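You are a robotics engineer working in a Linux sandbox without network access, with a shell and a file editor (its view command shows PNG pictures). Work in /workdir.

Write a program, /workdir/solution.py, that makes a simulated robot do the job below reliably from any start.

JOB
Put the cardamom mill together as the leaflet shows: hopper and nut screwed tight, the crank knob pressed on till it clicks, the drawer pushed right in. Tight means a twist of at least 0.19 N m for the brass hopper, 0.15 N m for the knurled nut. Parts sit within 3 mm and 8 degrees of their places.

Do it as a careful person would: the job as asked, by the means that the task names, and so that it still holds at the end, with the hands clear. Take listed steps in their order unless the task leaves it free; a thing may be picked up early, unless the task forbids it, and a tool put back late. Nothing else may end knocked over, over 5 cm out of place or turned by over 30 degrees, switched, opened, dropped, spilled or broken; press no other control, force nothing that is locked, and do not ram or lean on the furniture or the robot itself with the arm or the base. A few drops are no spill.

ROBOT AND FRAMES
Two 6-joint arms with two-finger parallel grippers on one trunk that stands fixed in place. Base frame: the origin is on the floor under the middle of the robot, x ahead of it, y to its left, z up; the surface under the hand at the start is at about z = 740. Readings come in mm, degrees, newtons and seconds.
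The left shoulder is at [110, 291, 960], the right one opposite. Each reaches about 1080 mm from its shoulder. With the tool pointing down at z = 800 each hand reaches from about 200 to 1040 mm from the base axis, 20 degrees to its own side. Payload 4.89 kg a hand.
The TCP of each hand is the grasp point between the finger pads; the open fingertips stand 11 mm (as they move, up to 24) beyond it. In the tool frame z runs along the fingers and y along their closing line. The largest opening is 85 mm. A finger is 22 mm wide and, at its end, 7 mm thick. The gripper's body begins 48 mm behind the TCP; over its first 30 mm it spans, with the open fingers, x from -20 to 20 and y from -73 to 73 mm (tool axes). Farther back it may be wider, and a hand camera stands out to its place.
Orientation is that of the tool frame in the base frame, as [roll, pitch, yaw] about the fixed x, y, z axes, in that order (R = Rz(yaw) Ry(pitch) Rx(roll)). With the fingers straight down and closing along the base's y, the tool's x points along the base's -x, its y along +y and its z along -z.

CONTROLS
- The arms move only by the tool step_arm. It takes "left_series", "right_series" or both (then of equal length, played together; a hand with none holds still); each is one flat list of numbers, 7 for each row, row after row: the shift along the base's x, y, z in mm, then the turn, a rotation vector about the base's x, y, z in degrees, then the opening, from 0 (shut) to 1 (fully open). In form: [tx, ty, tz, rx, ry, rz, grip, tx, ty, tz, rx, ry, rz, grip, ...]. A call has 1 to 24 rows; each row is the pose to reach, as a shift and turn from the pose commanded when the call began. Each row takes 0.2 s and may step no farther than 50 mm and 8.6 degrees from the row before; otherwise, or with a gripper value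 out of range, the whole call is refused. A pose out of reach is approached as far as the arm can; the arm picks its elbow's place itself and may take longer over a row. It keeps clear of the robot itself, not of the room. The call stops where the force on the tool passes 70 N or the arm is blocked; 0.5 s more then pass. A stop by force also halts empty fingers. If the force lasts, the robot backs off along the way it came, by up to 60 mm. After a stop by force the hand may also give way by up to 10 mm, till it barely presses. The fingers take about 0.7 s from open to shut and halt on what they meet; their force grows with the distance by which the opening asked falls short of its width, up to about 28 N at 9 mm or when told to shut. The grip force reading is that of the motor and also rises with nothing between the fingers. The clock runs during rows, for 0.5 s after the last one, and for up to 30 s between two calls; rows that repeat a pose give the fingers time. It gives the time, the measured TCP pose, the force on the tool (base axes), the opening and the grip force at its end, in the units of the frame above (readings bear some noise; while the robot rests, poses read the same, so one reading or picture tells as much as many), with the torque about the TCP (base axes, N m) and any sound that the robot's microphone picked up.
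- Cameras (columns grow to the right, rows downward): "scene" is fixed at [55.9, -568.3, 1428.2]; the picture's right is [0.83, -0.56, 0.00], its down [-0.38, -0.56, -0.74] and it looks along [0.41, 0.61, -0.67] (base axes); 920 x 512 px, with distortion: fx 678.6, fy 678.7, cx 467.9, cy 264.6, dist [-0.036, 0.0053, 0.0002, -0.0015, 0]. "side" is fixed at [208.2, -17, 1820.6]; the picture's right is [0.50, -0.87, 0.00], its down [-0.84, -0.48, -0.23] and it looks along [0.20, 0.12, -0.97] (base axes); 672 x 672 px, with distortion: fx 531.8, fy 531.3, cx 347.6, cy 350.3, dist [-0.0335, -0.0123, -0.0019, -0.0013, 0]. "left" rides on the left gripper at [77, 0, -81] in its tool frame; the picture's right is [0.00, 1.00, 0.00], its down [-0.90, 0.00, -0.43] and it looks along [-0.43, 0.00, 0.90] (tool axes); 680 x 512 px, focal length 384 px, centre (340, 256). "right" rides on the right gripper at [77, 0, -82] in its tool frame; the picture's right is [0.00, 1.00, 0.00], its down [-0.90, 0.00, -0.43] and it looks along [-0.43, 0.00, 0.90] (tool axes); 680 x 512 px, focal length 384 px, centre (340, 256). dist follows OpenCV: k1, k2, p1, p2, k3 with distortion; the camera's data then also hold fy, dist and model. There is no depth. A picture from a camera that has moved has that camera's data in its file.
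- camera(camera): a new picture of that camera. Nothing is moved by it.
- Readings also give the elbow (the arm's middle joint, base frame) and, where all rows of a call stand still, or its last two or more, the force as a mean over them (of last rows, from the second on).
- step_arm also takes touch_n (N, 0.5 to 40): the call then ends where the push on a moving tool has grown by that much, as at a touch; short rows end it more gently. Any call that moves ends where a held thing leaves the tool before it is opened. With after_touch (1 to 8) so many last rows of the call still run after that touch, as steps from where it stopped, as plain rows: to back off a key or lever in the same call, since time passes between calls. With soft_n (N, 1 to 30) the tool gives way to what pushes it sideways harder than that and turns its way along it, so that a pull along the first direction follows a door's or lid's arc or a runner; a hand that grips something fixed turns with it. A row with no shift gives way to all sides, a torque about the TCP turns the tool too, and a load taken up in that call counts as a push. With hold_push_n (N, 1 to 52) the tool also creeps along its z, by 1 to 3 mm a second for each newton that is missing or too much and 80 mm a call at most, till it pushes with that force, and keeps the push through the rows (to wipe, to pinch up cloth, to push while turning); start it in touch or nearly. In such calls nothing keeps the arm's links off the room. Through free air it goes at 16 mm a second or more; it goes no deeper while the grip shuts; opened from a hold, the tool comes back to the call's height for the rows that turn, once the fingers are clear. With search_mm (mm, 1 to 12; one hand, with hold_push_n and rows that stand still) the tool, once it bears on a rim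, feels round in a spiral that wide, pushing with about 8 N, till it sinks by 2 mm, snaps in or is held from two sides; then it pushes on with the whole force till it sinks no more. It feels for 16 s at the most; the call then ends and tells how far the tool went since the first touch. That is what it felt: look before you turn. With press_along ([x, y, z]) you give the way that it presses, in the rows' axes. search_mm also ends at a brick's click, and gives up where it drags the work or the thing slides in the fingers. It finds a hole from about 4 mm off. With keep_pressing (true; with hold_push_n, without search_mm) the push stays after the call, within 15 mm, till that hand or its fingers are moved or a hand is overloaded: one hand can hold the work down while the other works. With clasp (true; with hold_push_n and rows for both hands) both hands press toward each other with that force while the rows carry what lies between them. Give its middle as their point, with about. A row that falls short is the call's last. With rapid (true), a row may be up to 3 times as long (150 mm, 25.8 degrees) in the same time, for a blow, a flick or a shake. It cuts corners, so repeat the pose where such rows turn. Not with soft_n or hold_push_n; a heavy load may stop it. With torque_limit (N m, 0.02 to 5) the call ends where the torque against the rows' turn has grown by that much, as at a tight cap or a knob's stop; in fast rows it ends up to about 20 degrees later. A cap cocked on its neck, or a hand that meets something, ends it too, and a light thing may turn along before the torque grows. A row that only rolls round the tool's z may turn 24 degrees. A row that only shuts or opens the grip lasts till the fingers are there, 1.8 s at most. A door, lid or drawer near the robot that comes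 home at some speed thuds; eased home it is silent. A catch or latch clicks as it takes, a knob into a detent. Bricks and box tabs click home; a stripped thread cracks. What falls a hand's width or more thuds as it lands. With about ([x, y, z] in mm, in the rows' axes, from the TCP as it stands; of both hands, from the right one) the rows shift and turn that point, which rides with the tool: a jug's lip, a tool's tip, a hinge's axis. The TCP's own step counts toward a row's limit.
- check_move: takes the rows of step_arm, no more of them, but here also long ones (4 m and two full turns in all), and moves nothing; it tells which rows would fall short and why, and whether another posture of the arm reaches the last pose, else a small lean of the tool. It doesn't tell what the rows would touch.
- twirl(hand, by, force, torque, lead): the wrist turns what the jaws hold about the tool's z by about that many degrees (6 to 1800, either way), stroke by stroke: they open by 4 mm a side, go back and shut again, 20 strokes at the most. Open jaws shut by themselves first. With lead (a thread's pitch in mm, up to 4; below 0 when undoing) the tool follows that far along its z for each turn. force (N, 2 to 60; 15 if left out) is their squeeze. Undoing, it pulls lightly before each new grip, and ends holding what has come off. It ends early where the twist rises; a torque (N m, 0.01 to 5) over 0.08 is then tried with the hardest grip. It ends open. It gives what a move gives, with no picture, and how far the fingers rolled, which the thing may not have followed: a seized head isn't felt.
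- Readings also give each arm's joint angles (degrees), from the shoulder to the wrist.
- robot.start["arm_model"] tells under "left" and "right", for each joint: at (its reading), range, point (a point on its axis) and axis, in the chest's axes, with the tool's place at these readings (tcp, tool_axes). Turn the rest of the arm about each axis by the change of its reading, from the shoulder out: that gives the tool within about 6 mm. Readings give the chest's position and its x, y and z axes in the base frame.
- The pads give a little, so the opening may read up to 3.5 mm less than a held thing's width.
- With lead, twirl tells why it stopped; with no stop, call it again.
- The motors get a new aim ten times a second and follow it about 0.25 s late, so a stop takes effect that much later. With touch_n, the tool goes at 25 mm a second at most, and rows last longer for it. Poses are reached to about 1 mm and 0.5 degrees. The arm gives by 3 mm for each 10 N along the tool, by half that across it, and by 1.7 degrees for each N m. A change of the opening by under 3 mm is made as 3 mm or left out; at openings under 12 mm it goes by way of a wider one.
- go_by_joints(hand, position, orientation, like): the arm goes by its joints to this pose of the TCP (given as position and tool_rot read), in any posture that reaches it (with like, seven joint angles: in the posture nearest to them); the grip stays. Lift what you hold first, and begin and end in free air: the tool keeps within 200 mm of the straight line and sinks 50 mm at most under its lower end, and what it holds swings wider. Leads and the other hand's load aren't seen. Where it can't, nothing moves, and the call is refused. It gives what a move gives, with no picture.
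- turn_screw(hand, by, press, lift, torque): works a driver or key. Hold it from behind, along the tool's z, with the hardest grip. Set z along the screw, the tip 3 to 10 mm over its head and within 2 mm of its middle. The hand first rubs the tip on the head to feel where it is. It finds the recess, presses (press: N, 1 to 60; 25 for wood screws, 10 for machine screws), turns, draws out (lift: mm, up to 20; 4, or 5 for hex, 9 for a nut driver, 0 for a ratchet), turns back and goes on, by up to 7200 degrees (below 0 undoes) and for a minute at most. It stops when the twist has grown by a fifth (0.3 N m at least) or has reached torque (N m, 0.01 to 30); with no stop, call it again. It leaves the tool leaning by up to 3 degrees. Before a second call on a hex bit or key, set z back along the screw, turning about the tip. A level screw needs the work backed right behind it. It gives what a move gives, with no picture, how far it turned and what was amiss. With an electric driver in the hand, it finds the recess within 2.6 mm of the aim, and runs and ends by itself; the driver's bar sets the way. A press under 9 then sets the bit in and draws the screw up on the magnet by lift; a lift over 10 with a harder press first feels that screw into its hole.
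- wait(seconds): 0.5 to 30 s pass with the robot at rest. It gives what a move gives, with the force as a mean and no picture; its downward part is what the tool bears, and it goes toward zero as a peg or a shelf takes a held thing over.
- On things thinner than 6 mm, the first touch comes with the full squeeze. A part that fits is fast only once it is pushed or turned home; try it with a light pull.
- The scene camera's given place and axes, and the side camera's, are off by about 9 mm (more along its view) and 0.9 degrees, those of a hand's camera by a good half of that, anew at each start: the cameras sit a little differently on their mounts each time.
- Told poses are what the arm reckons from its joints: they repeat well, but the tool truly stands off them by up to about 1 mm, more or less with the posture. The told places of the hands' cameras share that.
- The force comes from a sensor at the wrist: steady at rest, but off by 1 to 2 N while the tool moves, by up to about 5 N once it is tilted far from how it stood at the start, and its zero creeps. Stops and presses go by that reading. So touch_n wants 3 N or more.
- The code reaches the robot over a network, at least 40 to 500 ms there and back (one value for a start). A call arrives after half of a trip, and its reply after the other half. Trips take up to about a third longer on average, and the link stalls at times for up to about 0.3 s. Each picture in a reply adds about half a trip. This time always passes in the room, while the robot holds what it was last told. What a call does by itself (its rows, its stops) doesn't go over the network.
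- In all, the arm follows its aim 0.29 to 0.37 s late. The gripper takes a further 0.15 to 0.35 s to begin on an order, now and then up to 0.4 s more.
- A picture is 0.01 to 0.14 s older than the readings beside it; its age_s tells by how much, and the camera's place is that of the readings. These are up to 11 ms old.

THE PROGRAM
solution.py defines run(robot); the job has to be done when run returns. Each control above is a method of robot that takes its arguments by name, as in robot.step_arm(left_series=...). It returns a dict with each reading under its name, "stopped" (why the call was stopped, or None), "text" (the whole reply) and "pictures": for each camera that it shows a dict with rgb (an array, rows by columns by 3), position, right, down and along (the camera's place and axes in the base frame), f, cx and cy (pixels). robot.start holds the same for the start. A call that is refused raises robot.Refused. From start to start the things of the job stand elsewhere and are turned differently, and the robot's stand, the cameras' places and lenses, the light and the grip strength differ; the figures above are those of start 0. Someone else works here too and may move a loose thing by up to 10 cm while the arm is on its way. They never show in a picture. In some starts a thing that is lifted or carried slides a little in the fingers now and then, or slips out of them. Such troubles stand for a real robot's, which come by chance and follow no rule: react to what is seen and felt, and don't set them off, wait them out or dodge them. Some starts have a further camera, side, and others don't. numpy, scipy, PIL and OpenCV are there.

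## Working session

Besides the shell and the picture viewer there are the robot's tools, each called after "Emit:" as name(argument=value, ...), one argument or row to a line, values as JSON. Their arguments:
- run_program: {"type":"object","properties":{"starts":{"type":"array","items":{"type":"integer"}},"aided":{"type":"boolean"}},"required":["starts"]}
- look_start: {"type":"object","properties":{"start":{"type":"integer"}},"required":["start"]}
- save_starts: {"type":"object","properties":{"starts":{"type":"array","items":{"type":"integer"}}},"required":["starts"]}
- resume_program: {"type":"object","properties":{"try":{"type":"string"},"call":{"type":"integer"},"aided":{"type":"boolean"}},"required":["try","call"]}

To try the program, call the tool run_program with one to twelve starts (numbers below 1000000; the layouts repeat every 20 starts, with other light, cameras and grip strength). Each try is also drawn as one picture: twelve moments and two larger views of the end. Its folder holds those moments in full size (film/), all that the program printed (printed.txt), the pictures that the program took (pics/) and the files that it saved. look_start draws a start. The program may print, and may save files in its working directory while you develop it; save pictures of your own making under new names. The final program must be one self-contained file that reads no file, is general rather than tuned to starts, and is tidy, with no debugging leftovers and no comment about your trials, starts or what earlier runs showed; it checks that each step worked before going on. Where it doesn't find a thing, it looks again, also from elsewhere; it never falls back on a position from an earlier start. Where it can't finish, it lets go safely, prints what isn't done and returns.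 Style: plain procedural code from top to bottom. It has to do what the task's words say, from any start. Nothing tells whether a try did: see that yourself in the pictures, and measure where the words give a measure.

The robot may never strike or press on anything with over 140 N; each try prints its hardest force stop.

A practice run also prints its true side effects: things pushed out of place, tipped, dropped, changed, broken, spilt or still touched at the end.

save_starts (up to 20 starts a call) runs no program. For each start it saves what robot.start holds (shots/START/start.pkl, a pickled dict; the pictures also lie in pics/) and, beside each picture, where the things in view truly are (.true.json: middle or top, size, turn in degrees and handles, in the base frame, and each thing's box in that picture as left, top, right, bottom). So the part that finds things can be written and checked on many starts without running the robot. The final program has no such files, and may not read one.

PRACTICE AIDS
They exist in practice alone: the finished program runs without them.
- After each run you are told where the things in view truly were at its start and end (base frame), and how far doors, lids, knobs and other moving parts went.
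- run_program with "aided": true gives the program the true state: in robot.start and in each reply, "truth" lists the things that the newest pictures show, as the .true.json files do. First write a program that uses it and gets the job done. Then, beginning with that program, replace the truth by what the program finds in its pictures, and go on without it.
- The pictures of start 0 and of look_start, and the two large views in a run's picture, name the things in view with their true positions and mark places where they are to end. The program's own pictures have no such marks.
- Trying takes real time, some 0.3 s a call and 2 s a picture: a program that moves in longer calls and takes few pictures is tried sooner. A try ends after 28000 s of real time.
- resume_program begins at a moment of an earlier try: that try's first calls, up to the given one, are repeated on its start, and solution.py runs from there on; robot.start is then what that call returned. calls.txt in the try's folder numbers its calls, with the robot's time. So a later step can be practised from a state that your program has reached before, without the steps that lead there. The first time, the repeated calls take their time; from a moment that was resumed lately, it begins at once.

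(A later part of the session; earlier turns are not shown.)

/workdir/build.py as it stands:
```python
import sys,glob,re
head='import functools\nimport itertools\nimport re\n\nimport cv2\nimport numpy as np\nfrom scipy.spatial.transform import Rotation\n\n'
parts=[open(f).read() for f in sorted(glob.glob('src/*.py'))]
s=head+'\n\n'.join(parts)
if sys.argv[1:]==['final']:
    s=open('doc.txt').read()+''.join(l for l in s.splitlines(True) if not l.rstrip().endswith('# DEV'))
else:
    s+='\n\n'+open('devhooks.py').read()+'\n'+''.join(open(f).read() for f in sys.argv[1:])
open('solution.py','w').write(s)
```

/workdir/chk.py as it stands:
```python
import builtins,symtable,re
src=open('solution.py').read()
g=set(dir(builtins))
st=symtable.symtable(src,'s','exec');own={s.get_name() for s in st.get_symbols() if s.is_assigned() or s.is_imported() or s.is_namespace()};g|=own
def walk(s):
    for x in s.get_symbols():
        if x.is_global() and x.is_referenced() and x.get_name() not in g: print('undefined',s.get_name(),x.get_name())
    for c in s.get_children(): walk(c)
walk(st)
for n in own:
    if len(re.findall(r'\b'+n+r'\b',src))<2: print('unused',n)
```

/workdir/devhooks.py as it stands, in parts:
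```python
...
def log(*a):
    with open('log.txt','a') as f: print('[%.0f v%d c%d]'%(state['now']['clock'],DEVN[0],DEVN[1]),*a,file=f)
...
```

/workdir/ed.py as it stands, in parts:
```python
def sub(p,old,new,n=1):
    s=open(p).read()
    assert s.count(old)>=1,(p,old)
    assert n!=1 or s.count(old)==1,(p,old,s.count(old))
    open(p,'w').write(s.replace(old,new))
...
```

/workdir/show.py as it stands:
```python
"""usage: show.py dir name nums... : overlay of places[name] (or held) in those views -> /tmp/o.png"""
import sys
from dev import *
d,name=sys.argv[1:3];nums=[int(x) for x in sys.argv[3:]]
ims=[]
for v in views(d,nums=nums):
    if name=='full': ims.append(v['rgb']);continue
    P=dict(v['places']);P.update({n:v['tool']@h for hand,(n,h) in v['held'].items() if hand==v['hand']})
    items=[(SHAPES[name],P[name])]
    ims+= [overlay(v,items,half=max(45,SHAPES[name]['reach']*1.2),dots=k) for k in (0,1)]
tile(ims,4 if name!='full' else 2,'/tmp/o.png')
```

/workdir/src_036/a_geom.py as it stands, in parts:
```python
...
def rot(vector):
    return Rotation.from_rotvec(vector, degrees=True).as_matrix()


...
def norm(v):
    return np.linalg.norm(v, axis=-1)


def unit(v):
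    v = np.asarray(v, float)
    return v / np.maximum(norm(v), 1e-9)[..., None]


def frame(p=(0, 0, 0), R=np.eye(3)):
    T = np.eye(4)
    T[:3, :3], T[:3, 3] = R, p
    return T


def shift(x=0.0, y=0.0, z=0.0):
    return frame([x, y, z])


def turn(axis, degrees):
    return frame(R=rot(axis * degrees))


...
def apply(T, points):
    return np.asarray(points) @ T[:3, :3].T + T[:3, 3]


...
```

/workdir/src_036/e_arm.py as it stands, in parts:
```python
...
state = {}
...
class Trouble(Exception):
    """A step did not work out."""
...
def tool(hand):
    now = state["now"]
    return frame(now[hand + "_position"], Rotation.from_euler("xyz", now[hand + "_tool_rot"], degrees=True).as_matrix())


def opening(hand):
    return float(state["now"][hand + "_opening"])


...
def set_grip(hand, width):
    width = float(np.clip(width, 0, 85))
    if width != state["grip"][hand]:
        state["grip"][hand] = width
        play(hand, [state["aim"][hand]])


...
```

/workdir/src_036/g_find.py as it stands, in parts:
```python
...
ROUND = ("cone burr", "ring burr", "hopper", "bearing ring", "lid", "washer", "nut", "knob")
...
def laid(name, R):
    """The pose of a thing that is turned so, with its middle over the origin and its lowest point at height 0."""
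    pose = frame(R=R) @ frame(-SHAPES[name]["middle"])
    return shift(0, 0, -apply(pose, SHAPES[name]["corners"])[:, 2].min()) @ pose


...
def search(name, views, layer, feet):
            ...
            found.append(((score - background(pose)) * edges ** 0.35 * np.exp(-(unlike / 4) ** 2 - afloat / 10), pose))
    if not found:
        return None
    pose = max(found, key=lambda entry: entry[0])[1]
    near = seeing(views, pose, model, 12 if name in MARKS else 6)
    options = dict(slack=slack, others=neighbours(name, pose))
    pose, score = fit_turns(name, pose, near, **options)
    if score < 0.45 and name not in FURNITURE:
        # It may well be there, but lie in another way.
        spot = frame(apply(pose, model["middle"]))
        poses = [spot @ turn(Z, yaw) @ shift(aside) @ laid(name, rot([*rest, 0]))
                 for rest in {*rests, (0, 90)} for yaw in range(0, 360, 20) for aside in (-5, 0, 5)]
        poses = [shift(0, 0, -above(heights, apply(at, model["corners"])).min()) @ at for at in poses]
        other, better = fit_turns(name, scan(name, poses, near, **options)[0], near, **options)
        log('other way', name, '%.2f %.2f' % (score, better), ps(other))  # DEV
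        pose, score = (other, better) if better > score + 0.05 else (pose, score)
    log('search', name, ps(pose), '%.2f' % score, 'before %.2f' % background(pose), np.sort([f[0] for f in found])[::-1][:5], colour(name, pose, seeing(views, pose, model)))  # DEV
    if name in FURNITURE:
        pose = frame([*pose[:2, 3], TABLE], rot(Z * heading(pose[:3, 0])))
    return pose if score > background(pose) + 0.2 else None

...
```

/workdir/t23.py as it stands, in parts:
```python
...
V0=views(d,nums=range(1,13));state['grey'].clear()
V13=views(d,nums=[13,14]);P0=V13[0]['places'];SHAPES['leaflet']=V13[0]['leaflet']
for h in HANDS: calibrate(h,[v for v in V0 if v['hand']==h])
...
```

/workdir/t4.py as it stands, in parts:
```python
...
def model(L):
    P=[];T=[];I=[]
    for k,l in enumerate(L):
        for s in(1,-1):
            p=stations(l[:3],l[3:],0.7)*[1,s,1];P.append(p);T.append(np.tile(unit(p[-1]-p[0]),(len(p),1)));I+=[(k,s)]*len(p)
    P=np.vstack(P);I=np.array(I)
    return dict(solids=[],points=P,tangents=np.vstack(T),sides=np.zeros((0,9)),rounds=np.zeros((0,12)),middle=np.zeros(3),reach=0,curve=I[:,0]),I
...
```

```bash
cd /workdir && cat src/h_plan.py && cat src/a_geom.py
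```

```text
# ---------------------------------------------------------------- keeping clear and choosing grips

ANY = range(0, 360, 15)
# The ways to hold each part, the best first: its width, the place (x, y), the fingertips' heights and the hand's turns.
HOLDS = {
    "shaft": [(10, (0, 0), heights, range(30, 390, 60)) for heights in ((74, 79), (66,), (50, 35, 20))],
    "cone burr": [(19.7, (0, 0), (15.5, 18), ANY)],
    "ring burr": [(38.8, (0, 0), (12, 15), (0, 180, 20, 200, 160, 340)), (47.6, (0, 0), (12, 15), (90, 270))],
    "hopper": [(56.8, (0, 0), (46, 49), ANY)],
    "bearing ring": [(57, (0, 0), (8, 10), ANY)],
    "lid": [(56.8, (0, 0), (2, 4, 6), ANY)],
    "crank": [(19.8, (0, 0), (2, 4, 7), (0, 180)), (19.8, (0, 0), (7,), (90, 270)), (13.4, (30, 0), (1.5,), (0, 180)),
              (7, (70, 0), (11, 14), ANY)],
    "washer": [(21.8, (0, 0), (height,), ANY) for height in (-1, 1)],
    "nut": [(25.6, (0, 0), (4, 7), ANY)],
    "knob": [(28, (0, 0), (18, 21), ANY)],
    "drawer": [(56, (0, -26), (12, 18), (90, 270)), (56, (0, 10), (12, 18), (90, 270))],
}
# The hand's greatest lean at the mill; how far a part may slide home by itself; its tilt when it lies on its side.
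MOST_LEAN = {"shaft": 80, "cone burr": 30, "ring burr": 40, "hopper": 0, "nut": 0, "washer": 10, "knob": 60, "drawer": 40}
MOST_FALL = {"cone burr": 80, "ring burr": 32, "lid": 10, "washer": 11}
LYING = {"cone burr": 99, "knob": 83, "ring burr": 90, "hopper": 90, "bearing ring": 90, "nut": 90, "crank": 90,
         "shaft": 90, "drawer": 90}
# How much wider than a part the fingers open, and from how far back they come to it.
SPARE = 16
BACK = shift(0, 0, -45)


def block(xs, ys, zs, gap):
    """Points all over the faces of a box."""
    points = np.stack(np.meshgrid(*(np.linspace(a, b, int((b - a) / gap) + 2) for a, b in (xs, ys, zs))), -1)
    outer = np.ones(points.shape[:3], bool)
    outer[1:-1, 1:-1, 1:-1] = False
    return points[outer]


@functools.cache
def hand_points(width):
    """Points on the fingers, and on the rest of the hand with its camera."""
    tip, gap = finger_reach(width), width / 2
    finger = np.vstack([block((-11, 11), (gap, gap + 7), (tip - 38, tip), 5),
                        block((-8, 8), (gap + 7, gap + 14), (tip - 39, tip - 7), 7),
                        block((-15, 15), (gap + 2, gap + 34), (tip - 62, tip - 34), 7)])
    body = [block((-20, 20), (-73, 73), (-78, -48), 11), block((-38, 38), (-45, 45), (-142, -78), 11),
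            block((61, 93), (-16, 16), (-97, -65), 11), block((38, 85), (-16, 16), (-110, -95), 11)]
    return np.vstack([finger, finger * [1, -1, 1]]), np.vstack(body)


def room(things):
    """Height maps of the things, each grown by so many mm."""
    heights = height_map(things)
    forms = {2: cv2.MORPH_ELLIPSE, 8: cv2.MORPH_ELLIPSE, 16: cv2.MORPH_ELLIPSE, 50: cv2.MORPH_RECT}
    return {margin: cv2.dilate(heights, cv2.getStructuringElement(form, (margin + 1,) * 2))
            for margin, form in forms.items()}


def clearance(pose, width, maps, margins=(2, 8)):
    fingers, body = hand_points(width)
    return min(above(maps[margins[0]], apply(pose, fingers)).min(), above(maps[margins[1]], apply(pose, body)).min() - 3)


def arm_points(hand, pose):
    """Points under the wrist's joints and the forearm, and the first wrist joint's place ahead of and above the shoulder."""
    middle, ahead, across = wrist(hand, pose[:3, 3], pose[:3, 2])
    first = middle - 100 * across
    end = first + SIDE[hand] * 127 * np.cross(Z, ahead)
    points = np.array([middle, first, (first + end) / 2, end, end - 80 * ahead, end - 160 * ahead])
    points[:, 2] -= 60, 65, 80, 100, 55, 10
    return points, (first - [60, 420 * SIDE[hand], 0]) @ ahead, first[2] - 960, ahead


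def barred(hand, pose):
    """Whether the hand has already been unable to get to a pose like this one."""
    return any(other == hand and norm((failed - pose)[:3, 3]) < 50 and abs(failed - pose)[:3, :3].max() < 0.3
               for other, failed in state["barred"])


def strain(hand, poses, widths, maps):
    """How awkward the hardest of these poses is for the hand; infinite if it can't take one of them."""
    worst = 0.0
    for pose in poses:
        free = min(clearance(pose, width, maps) for width in widths)
        if free < 0 or barred(hand, pose):
            return np.inf
        points, out, up, ahead = arm_points(hand, pose)
        # The shares used of the arm's fold, its reach, the last joint's roll and the wrist's sideways bend.
        used = np.array([150 / max(out, 1), np.hypot(out, up) / 800, to_numbers(hand, pose)[5] / 165,
                         pose[:3, 2] @ np.cross(Z, ahead) / 0.92])
        if abs(used).max() > 1 or above(maps[50], points).min() < 0 or abs(points[:, 1]).max() > state["breadth"]:
            return np.inf
        tight = 0.8 * (clearance(pose, widths[-1], maps, (8, 16)) < 0) + max(0, 2 - free) / 4
        across = max(0, -SIDE[hand] * pose[1, 3]) / 220 + (320 / norm(points[0, :2] - [60, -420 * SIDE[hand]])) ** 8
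        worst = max(worst, 7 * (1 + pose[2, 2]) + (used ** 8).sum() + tight + across)
    return worst + 0.3 * (hand != state["hand"])


def easiest(options, widths, things, hands=HANDS):
    """Of the options, each a list of poses, the hand and the one that suit best; earlier ones are preferred."""
    maps = room(things)
    ways = [(strain(hand, poses, widths, maps) + k / len(options), hand, poses)
            for k, poses in enumerate(options) for hand in hands]
    cost, hand, poses = min(ways, key=lambda way: way[0], default=(np.inf, None, None))
    return (hand, poses) if cost < np.inf else (None, None)


def grips(name, pose, most_lean, holds=None):
    """The ways to take the part, each with its cost, width, turn, lean and the tool's pose in the part's frame."""
    up, top = pose[2, :3], SHAPES[name]["hulls"][0][:, 2].max()
    for i, (width, (x, y), heights, turns) in enumerate(HOLDS[name][:holds]):
        if 45 < tilt(pose) < 135 and name in (*ROUND, "shaft"):
            turns = heading(up), heading(up) + 180
        elif turns is ANY:
            turns = np.add(ANY, heading(up))
        for angle, lean in itertools.product(turns, range(-170, 190, 10)):
            plumb = np.degrees(np.arctan2(up @ rot(Z * angle)[:, 0], up[2]))
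            if abs(lean) > most_lean or abs(wrap(lean - plumb)) > 60:
                continue
            sine, cosine = abs(np.sin(np.radians(lean))), abs(np.cos(np.radians(lean)))
            # How far the fingertips go past the part's axis; at least their corners have to get there.
            depths = [depth for depth in (5, 2, 0, -2)[:1 if sine < 0.6 else 4 if name == "shaft" else 3]
                      if depth * sine ** 2 + 11 * cosine > 1.8]
            for (j, height), (k, beyond) in itertools.product(enumerate(heights), enumerate(depths)):
                height = height + 11 * sine ** 2
                height = top - height if abs(lean) > 90 and name != "shaft" else height
                place = pointing([x, y, height], angle, lean) @ shift(0, 0, beyond * sine - finger_reach(width))
                yield dict(cost=i + 0.25 * j + 0.6 * k, width=width, angle=angle, lean=lean, pose=place)


def routes(name, pose, ways, goals, hands=HANDS):
    """How to bring the part to a goal in one of these grips, the easiest first, as (cost, hand, grip, goal).
    goals(hand, grip, maps) gives the goals with their costs."""
    maps, picks, found = room(all_but(name)), [], []
    for grip, hand in itertools.product(ways, hands):
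        at, width = pose @ grip["pose"], grip["width"]
        for wide, more in ((width + SPARE, 0), (width + SPARE / 2, 2)):
            cost = grip["cost"] + more + strain(hand, [at, at @ BACK], (width, wide), maps)
            if cost < np.inf:
                picks.append((cost, hand, dict(grip, wide=wide)))
                break
    for cost, hand, grip in sorted(picks, key=lambda pick: pick[0]):
        if (found and cost > found[0][0]) or len(found) > 600:
            break
        found += [(cost + more, hand, grip, goal) for more, goal in goals(hand, grip, maps) if more < np.inf]
        found.sort(key=lambda route: route[0])
    return found


def free_spots(name, near):
    """Flat, free places among the furniture, the nearest first."""
    heights, area = height_map(all_but(name)), np.zeros(SIZE, np.uint8)
    around = np.ones((int(min(SHAPES[name]["reach"], 40)) // 2 * 2 + 13,) * 2)
    corners = np.vstack([apply(places[thing], SHAPES[thing]["corners"]) for thing in FURNITURE if thing in places])
    cv2.fillConvexPoly(area, cv2.convexHull(cells(np.vstack([corners + 70 * Y, corners - 70 * Y]))), 1)
    flat = cv2.dilate(heights, around) == cv2.erode(heights, around)
    rows, columns = np.nonzero(flat & (heights < TABLE + 11) & (cv2.erode(area, around) > 0))
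    points, spots = np.c_[CORNER + CELL * np.c_[columns, rows], heights[rows, columns]], []
    while len(points) and len(spots) < 8:
        spots.append(points[norm(points - near).argmin()])
        points = points[norm(points - spots[-1]) > 70]
    return spots


def resting(name, rest, near):
    """Goals (see routes) at which the part comes to rest at this tilt, out of the way."""
    spots = free_spots(name, near)
    if name == "shaft" and rest == 0:
        spots = [(places["draining board"] @ SOCKET)[:3, 3]] if "draining board" in places else []

    def goals(hand, grip, maps):
        lying = laid(name, rot(Y * -rest * np.sign(grip["lean"])) @ rot(Z * -grip["angle"]))
        if name == "drawer" and lying[2, 1] > 0.5:  # it can't stand on its knob
            return
        for spot, yaw in itertools.product(spots, range(0, 360, 30)):
            goal, width = frame(spot, rot(Z * yaw)) @ lying, grip["width"]
            if above(maps[16], apply(goal, SHAPES[name]["corners"])).min() > -1:
                cost = strain(hand, [shift(0, 0, 2) @ goal @ grip["pose"]], (width, width + SPARE), maps)
                yield cost + norm(spot - near) / 200, goal
    return goals


def travel(hand, goal):
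    """Rises straight up, passes over all that is in the way, and comes straight down to the goal."""
    start, maps, points = state["aim"][hand], room(places), np.vstack(hand_points(round(opening(hand))))
    if hand in state["held"]:
        name, held = state["held"][hand]
        points = np.vstack([points, apply(held, SHAPES[name]["corners"])])
    gap = 30 if hand in state["held"] else 10  # what is held may slide down in the fingers
    far = hand not in state["held"] and norm((goal - start)[:2, 3]) > 150
    heights = np.maximum(maps[16], TABLE + (215 if state["doubt"] else 150 if far else 65))
    poses, levels = [start.copy(), *path(hand, start, [goal], 15, 2.5)], []
    for pose in poses:
        arm, out, _, ahead = arm_points(hand, pose)
        if pose is not poses[0] and pose is not poses[-1]:
            pose[:3, 3] += ahead * max(0, 150 - out)
        levels.append(pose[2, 3] + max(0, gap - above(heights, apply(pose, points)).min(), -above(maps[50], arm).min()))
    for k, pose in enumerate(poses):
        pose[2, 3] = max(levels[max(0, k - 4):k + 5])
    check = [*poses[::len(poses) // 20 + 1], poses[-1], goal]
    verdict = state["robot"].check_move(**series(hand, check))["text"]
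    if "fall short" in verdict:
        log('check', verdict)  # DEV
        state["barred"].append((hand, goal))
        raise OutOfReach(f"the {hand} arm can't get there")
    rise, sink = ([pose] * (2 if pose[2, 3] > end[2, 3] + 5 else 0) for pose, end in ((poses[0], start), (poses[-1], goal)))
    move(hand, *rise, *poses[3:-1:3], *sink, goal, step=30 if hand in state["held"] and len(poses) < 4 else 48)


def park(hand):
    rest = pointing([470, 480 * SIDE[hand], 1200])
    if norm((state["aim"][hand] - rest)[:3, 3]) > 10:
        travel(hand, rest)


def use(hand):
    """Gets the other hand out of this one's way."""
    if hand is None:
        raise Trouble("neither hand has room")
    state["hand"] = hand
    park(HANDS[1 - HANDS.index(hand)])
# ---------------------------------------------------------------- geometry

X, Y, Z = np.eye(3)
DOWN = np.diag([-1.0, 1.0, -1.0])


def rot(vector):
    return Rotation.from_rotvec(vector, degrees=True).as_matrix()


def rotvec(R):
    return Rotation.from_matrix(R).as_rotvec(degrees=True)


def norm(v):
    return np.linalg.norm(v, axis=-1)


def unit(v):
    v = np.asarray(v, float)
    return v / np.maximum(norm(v), 1e-9)[..., None]


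def frame(p=(0, 0, 0), R=np.eye(3)):
    T = np.eye(4)
    T[:3, :3], T[:3, 3] = R, p
    return T


def shift(x=0.0, y=0.0, z=0.0):
    return frame([x, y, z])


def turn(axis, degrees):
    return frame(R=rot(axis * degrees))


def inv(T):
    return frame(-T[:3, :3].T @ T[:3, 3], T[:3, :3].T)


def apply(T, points):
    return np.asarray(points) @ T[:3, :3].T + T[:3, 3]


def swing(a, b):
    """The shortest rotation vector that takes direction a to direction b."""
    c = np.cross(a, b)
    return unit(c) * np.degrees(np.arctan2(norm(c), a @ b))


def heading(v):
    return float(np.degrees(np.arctan2(v[1], v[0])))


def wrap(degrees, period=360.0):
    return (degrees + period / 2) % period - period / 2


def tilt(T):
    return float(np.degrees(np.arccos(np.clip(T[2, 2], -1, 1))))
```

```bash
cd /workdir && cat ed.py && cat > p53.py <<'E'
from ed import *
sub(G,'''        # It may well be there, but lie in another way.
        spot = frame(apply(pose, model["middle"]))
        poses = [spot @ turn(Z, yaw) @ shift(aside) @ laid(name, rot([*rest, 0]))
                 for rest in {*rests, (0, 90)} for yaw in range(0, 360, 20) for aside in (-5, 0, 5)]
''','''        # It may well be there, but lie in another way, or lean on something.
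        spot = frame(apply(pose, model["middle"]))
        angles = range(0, 181 if name in ROUND else 360, 18) if state["surveys"] > 1 else [90]
        poses = [spot @ turn(Z, yaw) @ shift(aside) @ laid(name, rot([*rest, 0]))
                 for rest in {*rests, *itertools.product([0], angles)} for yaw in range(0, 360, 20) for aside in (-5, 0, 5)]
''')
E
python3 p53.py && export OMP_NUM_THREADS=1 OPENBLAS_NUM_THREADS=1 && (timeout 560 python3 t23.py runs/037_start219 drawer 87 123 > /tmp/a.txt 2>&1 &  timeout 560 python3 t23.py runs/037_start219 drawer 99 135 > /tmp/b.txt 2>&1; wait); cat /tmp/a.txt /tmp/b.txt | cut -c1-200
```

```text
def sub(p,old,new,n=1):
    s=open(p).read()
    assert s.count(old)>=1,(p,old)
    assert n!=1 or s.count(old)==1,(p,old,s.count(old))
    open(p,'w').write(s.replace(old,new))
def between(p,a,b,new):
    s=open(p).read();i=s.index(a);j=s.index(b,i+1) if b else len(s)
    open(p,'w').write(s[:i]+new+s[j:])
C,D,E_,F,G,H,J=['src/'+x+'.py' for x in 'c_models d_fit e_arm f_cal g_find h_plan i_job'.split()]
## drawer 87 2 Traceback (most recent call last):
  File "/workdir/t23.py", line 15, in <module>
    print('##',name,n0,s,end=' ');search(name,V,layer,np.add([0,10,18],TABLE));print('  %.0fs'%(time.time()-t0),flush=True)
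                                  ~~~~~~^^^^^^^^^^^^^^^^^^^^^^^^^^^^^^^^^^^^^^
  File "/workdir/src/g_find.py", line 205, in search
    model, heights, (first_views, first_places) = SHAPES[name], height_map(all_but(name)), state["first"]
                                                                ~~~~~~~~~~^^^^^^^^^^^^^^^
  File "/workdir/src/g_find.py", line 52, in height_map
    hulls = [apply(pose, hull) for name, pose in things.items() for hull in SHAPES[name]["hulls"]]
                                                                            ~~~~~~~~~~~~^^^^^^^^^
TypeError: 'NoneType' object is not subscriptable
## drawer 99 2 Traceback (most recent call last):
  File "/workdir/t23.py", line 15, in <module>
    print('##',name,n0,s,end=' ');search(name,V,layer,np.add([0,10,18],TABLE));print('  %.0fs'%(time.time()-t0),flush=True)
                                  ~~~~~~^^^^^^^^^^^^^^^^^^^^^^^^^^^^^^^^^^^^^^
  File "/workdir/src/g_find.py", line 205, in search
    model, heights, (first_views, first_places) = SHAPES[name], height_map(all_but(name)), state["first"]
                                                                ~~~~~~~~~~^^^^^^^^^^^^^^^
  File "/workdir/src/g_find.py", line 52, in height_map
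    hulls = [apply(pose, hull) for name, pose in things.items() for hull in SHAPES[name]["hulls"]]
                                                                            ~~~~~~~~~~~~^^^^^^^^^
TypeError: 'NoneType' object is not subscriptable
```

```bash
cd /workdir && python3 sumlog.py runs/037_start201 runs/037_start205 runs/037_start209 runs/037_start203 | cut -c1-330
```

```text
##### runs/037_start201 [1062 v109 c267] cra

  <survey 0> 
  74 v15 cabinet: 
  118 v17 shaft: c.65 R c.60 h.57/.57 z56.7 far0.9(.60) 
  164 v23 cone: c.62 R c.65 h.59/.63 z102.1 far1.2(.64) 
  214 v29 ring: c.73 L c.75 h.64/.67 z77.2 far-0.1(.70) 
  270 v35 hopper: c.76 L c.75 h.77/.76 z82.5 far0.8(.76) 
  374 v41 bearing: c.74 L c.10 
   !!! 391 v44 bearing ring the bearing ring isn't where it was 
  <survey 396> 
  445 v56 bearing: c.75 L c.73 h.67/.68 z128.2 far0.9(.66) 
  511 v62 lid: c.77 L c.78 h.78/.79 z142.6 far0.6(.83) 
  553 v68 crank: c.70 R c.70 h.67/.67 z161.3 far2.1(.65) 
  600 v74 washer: c.74 R c.61 h.66/.68 z176.1 far0.2(.61) 
  641 v80 nut: c.63 R c.63 h.60/.65 z182.9 far0.5(.59) 
  872 v87 knob: c.74 R c.82 h.83/.84 z167.5 {step_arm None ['heard: snap']} far0.4(.78) 
  939 v93 crank: off79.7 [-57.19 -70.62] off0.7 [ 1.95 -0.91] off-0.3 [1.15 0.33] 
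  992 v101 drawer: c.72 L c.78 h.70/.71 y-52.29 far-0.1(.52) 
  1055 v107 crank: off-0.1 [1.41 0.12]
##### runs/037_start205 [1359 v148 c348] cra

  <survey 0> 
  73 v15 cabinet: 
  123 v17 shaft: c.76 R c.65 h.70/.70 z74.5 >55.7 far-0.1(.67) 
  177 v23 cone: c.59 R c.65 h.66/.66 z159.0 >159.0 z159.0 >159.0 z158.7 >158.7 z159.1 >159.1 z101.2 far0.7(.58) 
  249 v29 ring: c.71 L c.87 h.72/.72 z77.5 far0.1(.69) 
  304 v35 hopper: c.76 L c.74 h.71/.71 z82.5 far0.8(.71) 
  407 v41 bearing: c.69 L c.67 h.66/.66 z127.8 far1.2(.67) 
  456 v47 lid: c.77 L c.82 {step_arm stopped in row 5 (left hand): the held thing left the tool; the commanded pose is now the measured one []} 
   !!! 480 v50 lid the lid slipped out 
  <survey 485> 
  534 v62 lid: c.66 L c.81 h.74/.74 z142.8 far0.6(.81) 
  588 v68 crank: c.66 R c.65 h.73/.77 z160.7 far1.7(.62) 
  631 v74 washer: c.67 R c.69 h.69/.70 z176.2 far1.8(.69) 
  671 v80 nut: c.58 R c.59 h.55/.62 z182.4 far0.3(.60) 
  892 v87 knob: c.80 R c.86 h.69/.76 z167.0 {step_arm None ['heard: snap']} far1.7(.73) 
  951 v93 crank: off-155.9 [-135.98 29.45] off1.0 [ 0.76 -1.29] off-0.3 [1.18 0.4 ] 
  1004 v101 drawer: c.63 R c.67 {step_arm stopped in row 7 (right hand): the held thing left the tool; the commanded pose is now the measured one []} 
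   !!! 1025 v104 drawer the drawer slipped out 
  <survey 1030> 
  1082 v116 drawer: 
   !!! 1082 v116 drawer there is no way to take the drawer as it lies 
  <survey 1116> 
  1163 v128 drawer: 
   !!! 1206 v128 drawer there is no way to take the drawer as it lies 
  <survey 1211> 
  1260 v140 drawer: c.63 L c.66 h.52/.70 y-52.34 far0.6(.54) 
  1353 v146 crank: off-0.4 [1.75 0.52]
##### runs/037_start209 [1210 v138 c346] cra

  <survey 0> 
  70 v15 cabinet: 
  110 v17 shaft: c.59 R c.55 h.74/.75 z56.8 far1.0(.62) 
  164 v23 cone: c.62 R c.67 h.65/.66 z101.9 far1.7(.58) 
  212 v29 ring: c.76 L c.84 h.68/.68 z77.2 far0.1(.70) 
  268 v35 hopper: c.74 L c.75 h.67/.67 z82.5 far0.8(.65) 
  370 v41 bearing: c.74 L c.74 h.67/.67 z132.8 >132.1 z131.8 >131.5 z132.5 >132.0 z131.8 >131.3 z132.4 >132.3 z127.7 far1.0(.67) 
  434 v47 lid: c.85 L c.81 h.73/.74 z142.4 far1.4(.83) 
  473 v53 crank: c.67 R c.74 h.76/.78 z161.0 far1.6(.62) 
  518 v59 washer: c.67 R c.66 h.73/.74 z175.4 far1.6(.62) 
  556 v65 nut: c.64 R c.63 h.63/.66 z182.6 far0.6(.60) 
  778 v72 knob: c.78 R c.86 {step_arm stopped in row 4 (right hand): the held thing left the tool; the commanded pose is now the measured one []} 
   !!! 796 v75 knob the knob slipped out 
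  <survey 800> 
  848 v87 knob: c.79 R c.88 {step_arm stopped in row 4 (right hand): the held thing left the tool; the commanded pose is now the measured one []} 
   !!! 876 v90 knob the knob slipped out 
  <survey 880> 
  927 v102 knob: c.80 R c.89 {step_arm stopped in row 4 (right hand): the held thing left the tool; the commanded pose is now the measured one []} 
   !!! 960 v105 knob the knob slipped out 
  <survey 964> 
  1010 v117 knob: c.80 R c.87 h.69/.74 z167.7 {step_arm None ['heard: snap']} far0.8(.70) 
  1080 v123 crank: off-160.8 [-138.84 23.98] off0.4 [-0.75 -0.5 ] 
  1113 v128 drawer: c.62 L c.65 h.71/.71 y-85.01 y-51.84 far2.3(.53) far0.5(.57) 
  1205 v136 crank: off-0.0 [0.69 0.03]
##### runs/037_start203 [1054 v103 c286] cra

  <survey 0> 
  72 v15 cabinet: {shift cabinet by [0. 0. 0.] yaw -24.0 tilt [0. 0.]} 
  136 v18 cabinet: 
  153 v20 shaft: c.66 R c.61 h.71/.73 z57.7 far0.5(.62) 
  204 v26 cone: c.58 R c.62 h.62/.62 z100.6 far0.8(.61) 
  253 v32 ring: c.71 L c.74 h.74/.73 z77.3 far0.3(.62) 
  304 v38 hopper: c.75 L c.76 h.74/.74 z82.8 far0.7(.72) 
  405 v44 bearing: c.73 L c.78 h.74/.74 z128.1 far1.3(.68) 
  450 v50 lid: c.74 L c.80 h.74/.75 z142.8 far0.9(.85) 
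  492 v56 crank: c.65 R c.72 h.41/.63 z159.3 far2.4(.72) 
  537 v62 washer: c.71 R c.62 h.74/.75 z175.3 far1.7(.68) 
  574 v68 nut: c.58 R c.61 h.61/.64 z182.8 far0.6(.62) 
  792 v75 knob: c.79 R(stage) c.78 
  836 v78 knob: c.83 R c.85 h.67/.73 z168.0 {step_arm None ['heard: snap']} far1.1(.81) 
  900 v84 crank: off-47.1 [-21.19 52.49] off-3.9 [-0.07 4.72] off-0.8 [0.38 0.98] 
  950 v92 drawer: c.71 L(stage) c.67 
  985 v95 drawer: c.67 R c.68 h.68/.68 y-51.21 far-0.0(.60) 
  1046 v101 crank: off-0.8 [0.47 0.97]
```

```bash
cd /workdir && sed -i 's/nums=\[13,14\]/nums=[16,17]/' t23.py && export OMP_NUM_THREADS=1 OPENBLAS_NUM_THREADS=1 && (timeout 560 python3 t23.py runs/037_start219 drawer 87 123 > /tmp/a.txt 2>&1 &  timeout 560 python3 t23.py runs/037_start219 drawer 99 135 > /tmp/b.txt 2>&1; wait); cat /tmp/a.txt /tmp/b.txt | cut -c1-200
```

```text
## drawer 87 2 flips drawer [0.6  0.46 0.47 0.66]
flips drawer [1.01 0.74 0.69 0.78]
other way drawer 0.34 0.61 [651.64 124.92 778.91] yaw 101.5 tilt [ 10.66 -52.69]
search drawer [651.64 124.92 778.91] yaw 101.5 tilt [ 10.66 -52.69] 0.61 before 0.18 [0.11 0.1  0.1  0.08 0.07] [ 0.2  -0.19 -0.16]
  60s
## drawer 87 4 flips drawer [0.6  0.46 0.47 0.66]
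flips drawer [1.01 0.74 0.69 0.78]
other way drawer 0.34 0.61 [651.64 124.92 778.91] yaw 101.5 tilt [ 10.66 -52.69]
search drawer [651.64 124.92 778.91] yaw 101.5 tilt [ 10.66 -52.69] 0.61 before 0.18 [0.11 0.08 0.07 0.06 0.06] [ 0.2  -0.19 -0.16]
  112s
## drawer 123 2 flips drawer [0.57 0.44 0.45 0.48]
flips drawer [1.02 0.75 0.7  0.78]
other way drawer 0.32 0.61 [651.77 124.98 778.7 ] yaw 101.1 tilt [ 10.76 -52.57]
search drawer [651.77 124.98 778.7 ] yaw 101.1 tilt [ 10.76 -52.57] 0.61 before 0.18 [0.1  0.08 0.08 0.06 0.05] [ 0.2  -0.19 -0.18]
  62s
## drawer 123 4 flips drawer [0.57 0.44 0.45 0.48]
flips drawer [1.02 0.75 0.7  0.78]
other way drawer 0.32 0.61 [651.77 124.98 778.7 ] yaw 101.1 tilt [ 10.76 -52.57]
search drawer [651.77 124.98 778.7 ] yaw 101.1 tilt [ 10.76 -52.57] 0.61 before 0.18 [0.1  0.08 0.08 0.07 0.06] [ 0.2  -0.19 -0.18]
  115s
## drawer 99 2 flips drawer [0.59 0.51 0.49 0.64]
flips drawer [1.04 0.79 0.75 0.8 ]
other way drawer 0.36 0.61 [651.68 124.87 778.55] yaw 101.5 tilt [ 10.69 -52.55]
search drawer [651.68 124.87 778.55] yaw 101.5 tilt [ 10.69 -52.55] 0.61 before 0.18 [0.08 0.07 0.06 0.06 0.06] [ 0.16 -0.19  0.01]
  61s
## drawer 99 4 flips drawer [0.5  0.59 0.63 0.48]
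flips drawer [1.04 0.79 0.75 0.8 ]
other way drawer 0.36 0.61 [651.68 124.87 778.55] yaw 101.5 tilt [ 10.69 -52.55]
search drawer [651.68 124.87 778.55] yaw 101.5 tilt [ 10.69 -52.55] 0.61 before 0.18 [0.07 0.07 0.06 0.06 0.05] [ 0.16 -0.19  0.01]
  108s
## drawer 135 2 flips drawer [0.49 0.58 0.54 0.46]
flips drawer [0.98 0.76 0.72 0.77]
other way drawer 0.34 0.59 [651.73 125.1  778.95] yaw 101.4 tilt [ 10.7 -52.6]
search drawer [651.73 125.1  778.95] yaw 101.4 tilt [ 10.7 -52.6] 0.59 before 0.18 [0.08 0.07 0.07 0.07 0.05] [ 0.17 -0.18 -0.02]
  59s
## drawer 135 4 flips drawer [0.58 0.5  0.47 0.55]
flips drawer [0.98 0.76 0.72 0.76]
other way drawer 0.34 0.59 [651.7  125.11 779.04] yaw 101.4 tilt [ 10.71 -52.59]
search drawer [651.7  125.11 779.04] yaw 101.4 tilt [ 10.71 -52.59] 0.59 before 0.18 [0.08 0.08 0.07 0.06 0.05] [ 0.17 -0.18 -0.02]
  114s
```

View /workdir/runs/037_start201/film.png

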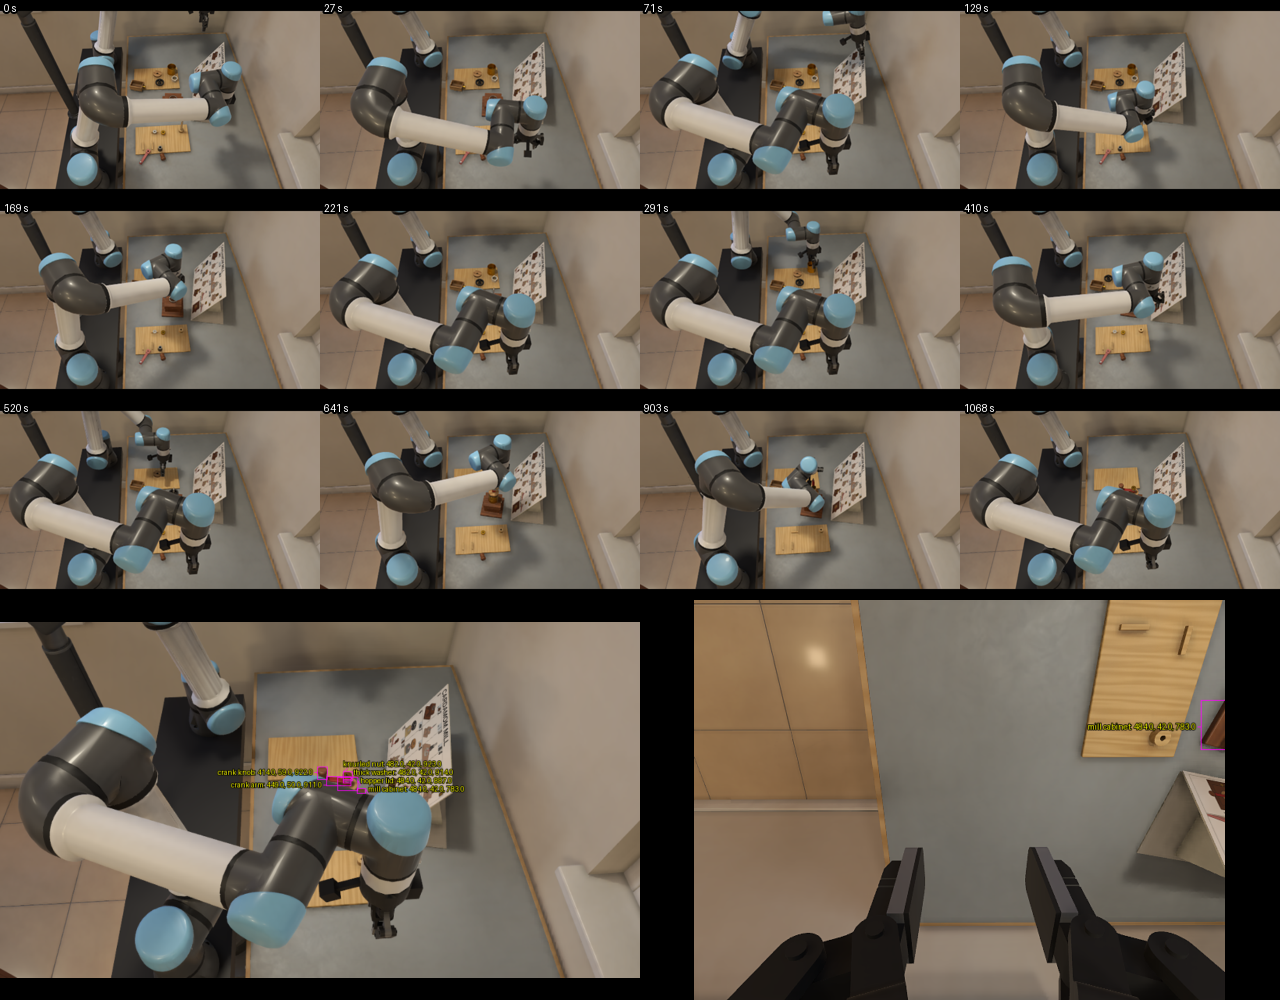

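```bash
cd /workdir && cat droptest.py && cat devhooks.py && grep -h "slipped out" runs/03[2-7]_*/printed.txt | sort | uniq -c && ls -d runs/03[2-7]_* | wc -l && grep -h "" runs/03[4-7]_*/printed.txt | sort | uniq -c | sort -rn && python3 show.py runs/037_start201 drawer 105 106
```

```text
# practice only: opens the fingers once per part on the first carry, to exercise the recovery
MAXFAIL=16
DROPPED={'cone burr','ring burr','lid','washer','knob','bearing ring'};_travel=travel
RNG=np.random.default_rng(int(abs(hash(os.getcwd()))%100000))
def travel(hand,goal):
    if hand in state['held'] and state['tag'].endswith('_put') and state['held'][hand][0] not in DROPPED:
        name=state['held'][hand][0];DROPPED.add(name)
        a=state['aim'][hand];d=(goal-a)[:3,3]*[1,1,0];far=RNG.uniform(0,min(130,max(5,norm(d)-130)))
        up=shift(0,0,RNG.uniform(40,70) if name!='shaft' else 30)@a
        if name!='shaft': up[:3,:3]=rot(up[:3,1 if name!='drawer' else 0]*RNG.uniform(-35,35))@up[:3,:3]
        _travel(hand,frame(unit(d)*far+RNG.normal(0,8,3)*[1,1,0])@up)
        log('DROP',name,tool(hand)[:3,3]);state['held'].pop(hand)
        set_grip(hand,opening(hand)+14)
        raise Trouble(f'the {name} was dropped for practice')
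    _travel(hand,goal)
import pickle, time, os, json
np.set_printoptions(precision=2,suppress=True,linewidth=250)
DEVN=[0,0,0];DEVT=time.process_time()
def dev_saw(hand,picture,view):
    DEVN[0]+=1;view['n']=DEVN[0]
    d=dict(f=picture['f'],cx=picture['cx'],cy=picture['cy'],jpg=cv2.imencode('.png',picture['rgb'])[1],tool=view['tool'],hand=hand,opening=opening(hand),mount=state['mount'][hand],held=dict(state['held']),clock=state['now']['clock'],tag=state.get('tag'),grey=state['grey'].get(hand),places=dict(places),mounted=dict(mounted),leaflet=SHAPES.get('leaflet'))
    pickle.dump(d,open(f'v{DEVN[0]:03d}_{hand}_{state.get("tag")}.pkl','wb'))
def log(*a):
    with open('log.txt','a') as f: print('[%.0f v%d c%d]'%(state['now']['clock'],DEVN[0],DEVN[1]),*a,file=f)
def stage(t): state['tag']=t.replace(' ','_');log('==',t,'cpu %.0f'%(time.process_time()-DEVT))
def ps(T): return f"{T[:3,3]} yaw {heading(T[:3,0]):.1f} tilt {T[:2,2]*57.3}"
def dev_call(control,arguments,reply):
    DEVN[1]+=1
    extra=[l[:200] for l in reply['text'].split('\n') if l and not l.startswith(('clock','left_','right_','chest','right joints','left joints','stopped','fingers rolled','strokes','the commanded pose now','hardest press','stops so far'))]
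    s=reply['stopped']
    if extra or (s and 'changed by as much as was asked' not in s): log('   call',control,s,extra)
def dev_steps(steps): return steps
def dev_done(steps): pass
def dev_fail():
    DEVN[2]+=1
    return 12*(DEVN[2]>=MAXFAIL)
MAXFAIL=22
def dev_trace(e):
    import traceback
    if not isinstance(e,Trouble): log('TROUBLE CRASH',traceback.format_exc().replace('\n',' // '))
      1 bearing ring: the bearing ring slipped out
      6 crank: the crank slipped out
      3 drawer: the drawer slipped out
      4 hopper: the hopper slipped out
      6 knob: the knob slipped out
      3 lid: the lid slipped out
      4 nut: the nut slipped out
      2 shaft: the shaft slipped out
59
     39 The mill is put together.
     11 drawer: the drawer isn't found
     10 last check of the crank: neither hand has room
      8 shaft: there is no way to take the shaft as it lies
      8 drawer: the right arm can't get there
      6 nut: the nut isn't where it was
      6 crank: the crank slipped out
      4 shaft: the shaft isn't found
      4 nut: the nut isn't found
      4 knob: the knob slipped out
      4 hopper: the hopper slipped out
      3 lid: the lid slipped out
      3 drawer: the drawer slipped out
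      2 ring burr: the ring burr isn't where it was
      2 nut: the nut slipped out
      2 hopper: the hopper isn't where it was
      2 drawer: there is no way to take the drawer as it lies
      2 bearing ring: the bearing ring isn't where it was
      1 shaft: the shaft slipped out
      1 ring burr: the ring burr isn't on its seat
      1 nut: the right arm was held up
      1 lid: the lid isn't where it was
      1 drawer: the drawer isn't where it was
      1 drawer: the cabinet isn't where it was
      1 crank: the crank isn't where it was
      1 cone burr: the cone burr isn't where it was
      1 cabinet: the cabinet isn't where it was
      1 bearing ring: the bearing ring slipped out
      1 Not done: shaft, cone burr, ring burr, hopper, bearing ring, lid, crank, washer, nut, knob, crank's direction, drawer, last check of the crank
      1 Not done: nut, knob, crank's direction, drawer, last check of the crank
      1 Not done: drawer, last check of the crank
```

View /tmp/o.png

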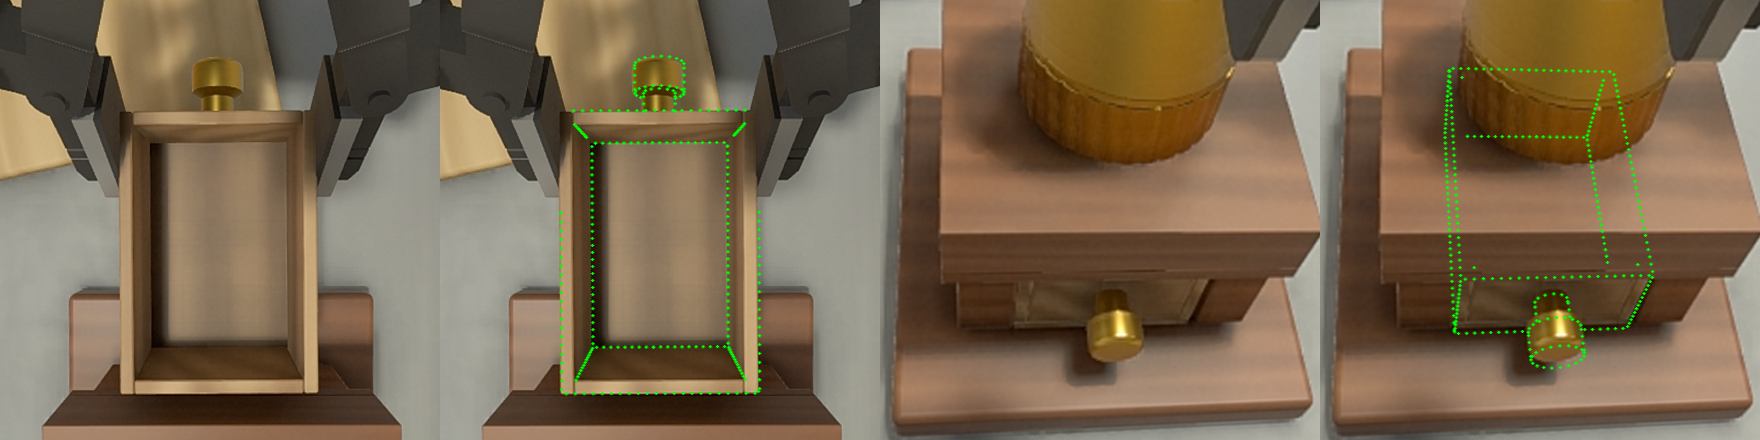

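```bash
cd /workdir && cat src/e_arm.py && sed -n 228,234p runs/037_start219/calls.txt | cut -c1-300; grep -n "left the tool" runs/037_start219/calls.txt | cut -c1-300
```

```text
# ---------------------------------------------------------------- the arms

HANDS = ("right", "left")
SIDE = {"left": 1, "right": -1}
state = {}
places = {}   # the pose of each thing that has been found
mounted = {}  # the parts on the mill, with their poses in the cabinet's frame


class Trouble(Exception):
    """A step did not work out."""


class OutOfReach(Trouble):
    """A move was not begun, as the arm would not have got there."""


def call(control, **arguments):
    reply = getattr(state["robot"], control)(**arguments)
    state["now"].update(reply)
    if any(line.startswith("heard") and ("snap" in line or "click" in line) for line in reply["text"].splitlines()):
        state["fast"].add("knob")
    dev_call(control, arguments, reply)  # DEV
    return reply


def tool(hand):
    now = state["now"]
    return frame(now[hand + "_position"], Rotation.from_euler("xyz", now[hand + "_tool_rot"], degrees=True).as_matrix())


def opening(hand):
    return float(state["now"][hand + "_opening"])


def force(hand):
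    return np.array(state["now"][hand + "_contact_force"], float)


def load(hand):
    """The weight that the hand bears at rest."""
    call("wait", seconds=0.5)
    return -force(hand)[2]


def pointing(p, yaw=0.0, lean=0.0):
    """A tool pose with the fingers down; a lean above 0 takes the camera up and over the TCP."""
    return frame(p, rot(Z * yaw) @ rot(Y * lean) @ DOWN)


def wrist(hand, place, axis):
    """For a TCP and the tool's z: the wrist's middle, the way the arm points, and the second wrist joint's axis."""
    middle = place - 242 * axis
    way = (middle - [60, 420 * SIDE[hand], 0]) * [1, 1, 0]
    ahead = rot(Z * SIDE[hand] * np.degrees(np.arcsin(min(1, 134 / norm(way))))) @ unit(way)
    return middle, ahead, unit(np.cross(axis, np.cross(Z, ahead)))


def to_numbers(hand, pose):
    """A tool pose as place, swing from the vertical and roll of the last joint: straight lines in these stay in range."""
    across = wrist(hand, pose[:3, 3], pose[:3, 2])[2]
    return np.r_[pose[:3, 3], swing(-Z, pose[:3, 2])[:2], heading(-across @ pose[:3, :3])]


def to_pose(hand, numbers):
    axis = rot([numbers[3], numbers[4], 0]) @ -Z
    across = wrist(hand, numbers[:3], axis)[2]
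    return frame(numbers[:3], np.c_[-across, np.cross(across, axis), axis] @ rot(Z * -numbers[5]))


def path(hand, start, goals, step=46.0, degrees=7.5):
    poses, a = [], to_numbers(hand, start)
    for goal in goals:
        b = to_numbers(hand, goal)
        fine = [to_pose(hand, a + (b - a) * k / 8) for k in range(9)]
        turned = max(norm(rotvec(p[:3, :3] @ q[:3, :3].T)) for p, q in zip(fine, fine[1:])) * 8
        n = int(max(1, np.ceil(norm((b - a)[:3]) / step), np.ceil(turned / degrees)))
        poses += [to_pose(hand, a + (b - a) * k / n) for k in range(1, n + 1)]
        a = b
    return poses


def series(hand, poses):
    """The poses as rows. A turn is counted on past a half turn, so that it keeps its sense."""
    aim, rows, turned = state["aim"][hand], [], np.zeros(3)
    for pose in poses:
        vector = rotvec(pose[:3, :3] @ aim[:3, :3].T)
        turned = min((vector + k * unit(vector) for k in (0, -360, 360)), key=lambda other: norm(other - turned))
        rows += [*(pose[:3, 3] - aim[:3, 3]), *turned, state["grip"][hand] / 85]
    return {hand + "_series": [float(number) for number in rows]}


def play(hand, poses, **options):
    """Runs through the poses and tells whether it was stopped. state["aim"] keeps the commanded pose."""
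    for first in range(0, len(poses), 24):
        part = poses[first:first + 24]
        stopped = call("step_arm", **series(hand, part), **options)["stopped"]
        state["aim"][hand] = tool(hand) if stopped or "hold_push_n" in options else part[-1]
        if hand in state["held"] and ("left the tool" in (stopped or "") or opening(hand) < 3):
            raise Trouble(f"the {state['held'].pop(hand)[0]} slipped out")
        if "blocked" in (stopped or ""):
            state["barred"].append((hand, tool(hand)))
            raise Trouble(f"the {hand} arm met something")
        if stopped:
            return True
    return False


def move(hand, *goals, step=46.0, degrees=7.5):
    """A move through free air, made good once if it ends off its last goal."""
    for _ in range(2):
        poses = path(hand, state["aim"][hand], goals, step, degrees)
        stopped = play(hand, poses + poses[-1:] * 2)
        state["aim"][hand], goals = tool(hand), goals[-1:]
        miss = norm((tool(hand) - goals[0])[:3, 3])
        if stopped or miss < 1.5:
            break
    if stopped or miss > 4:
        state["barred"].append((hand, goals[0]))
        raise Trouble(f"the {hand} arm was held up")


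def feel(hand, *goals, step=2.5, touch=3):
    """A slow move that ends at a touch; tells whether there was one."""
    poses = path(hand, state["aim"][hand], goals, step)
    return play(hand, poses + poses[-1:] * 2, touch_n=touch)


def set_grip(hand, width):
    width = float(np.clip(width, 0, 85))
    if width != state["grip"][hand]:
        state["grip"][hand] = width
        play(hand, [state["aim"][hand]])


def look(hand):
    picture = state["robot"].camera(camera=hand)["pictures"][hand]
    view = make_view(picture, hand, tool(hand), opening(hand))
    dev_saw(hand, picture, view)  # DEV
    return view
228 549.3 s camera
229 549.9 s check_move
230 551.7 s step_arm
231 552.0 s camera
232 554.8 s step_arm
233 555.2 s check_move
234 557.4 s step_arm
```

```bash
cd /workdir && cat > droptest.py <<'E'
# practice only: opens the fingers once for some parts on the first carry, to exercise the recovery
MAXFAIL=16
_travel=travel
RNG=np.random.default_rng()
_names=['shaft','hopper','bearing ring','lid','crank','nut','knob','drawer','cone burr','ring burr','washer']
_w=np.array([1,1,.7,1,1.2,1,1,1.5,.4,.4,.4])
DROPPED=set(_names)-set(str(n) for n in RNG.choice(_names,5,replace=False,p=_w/_w.sum()))
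def travel(hand,goal):
    if hand in state['held'] and state['tag'].endswith('_put') and state['held'][hand][0] not in DROPPED:
        name=state['held'][hand][0];DROPPED.add(name)
        a=state['aim'][hand];d=(goal-a)[:3,3]*[1,1,0];far=RNG.uniform(0,min(130,max(5,norm(d)-110)))
        up=shift(0,0,RNG.uniform(35,65) if name!='shaft' else 30)@a
        if name!='shaft': up[:3,:3]=rot(up[:3,1 if name!='drawer' else 0]*RNG.uniform(-25,25))@up[:3,:3]
        _travel(hand,frame(unit(d)*far+RNG.normal(0,8,3)*[1,1,0])@up)
        log('DROP',name,tool(hand)[:3,3]);state['held'].pop(hand)
        set_grip(hand,opening(hand)+14)
        raise Trouble(f'the {name} was dropped for practice')
    _travel(hand,goal)
E
python3 build.py && python3 chk.py; python3 build.py droptest.py
```

```text
unused os
unused run
unused json
```

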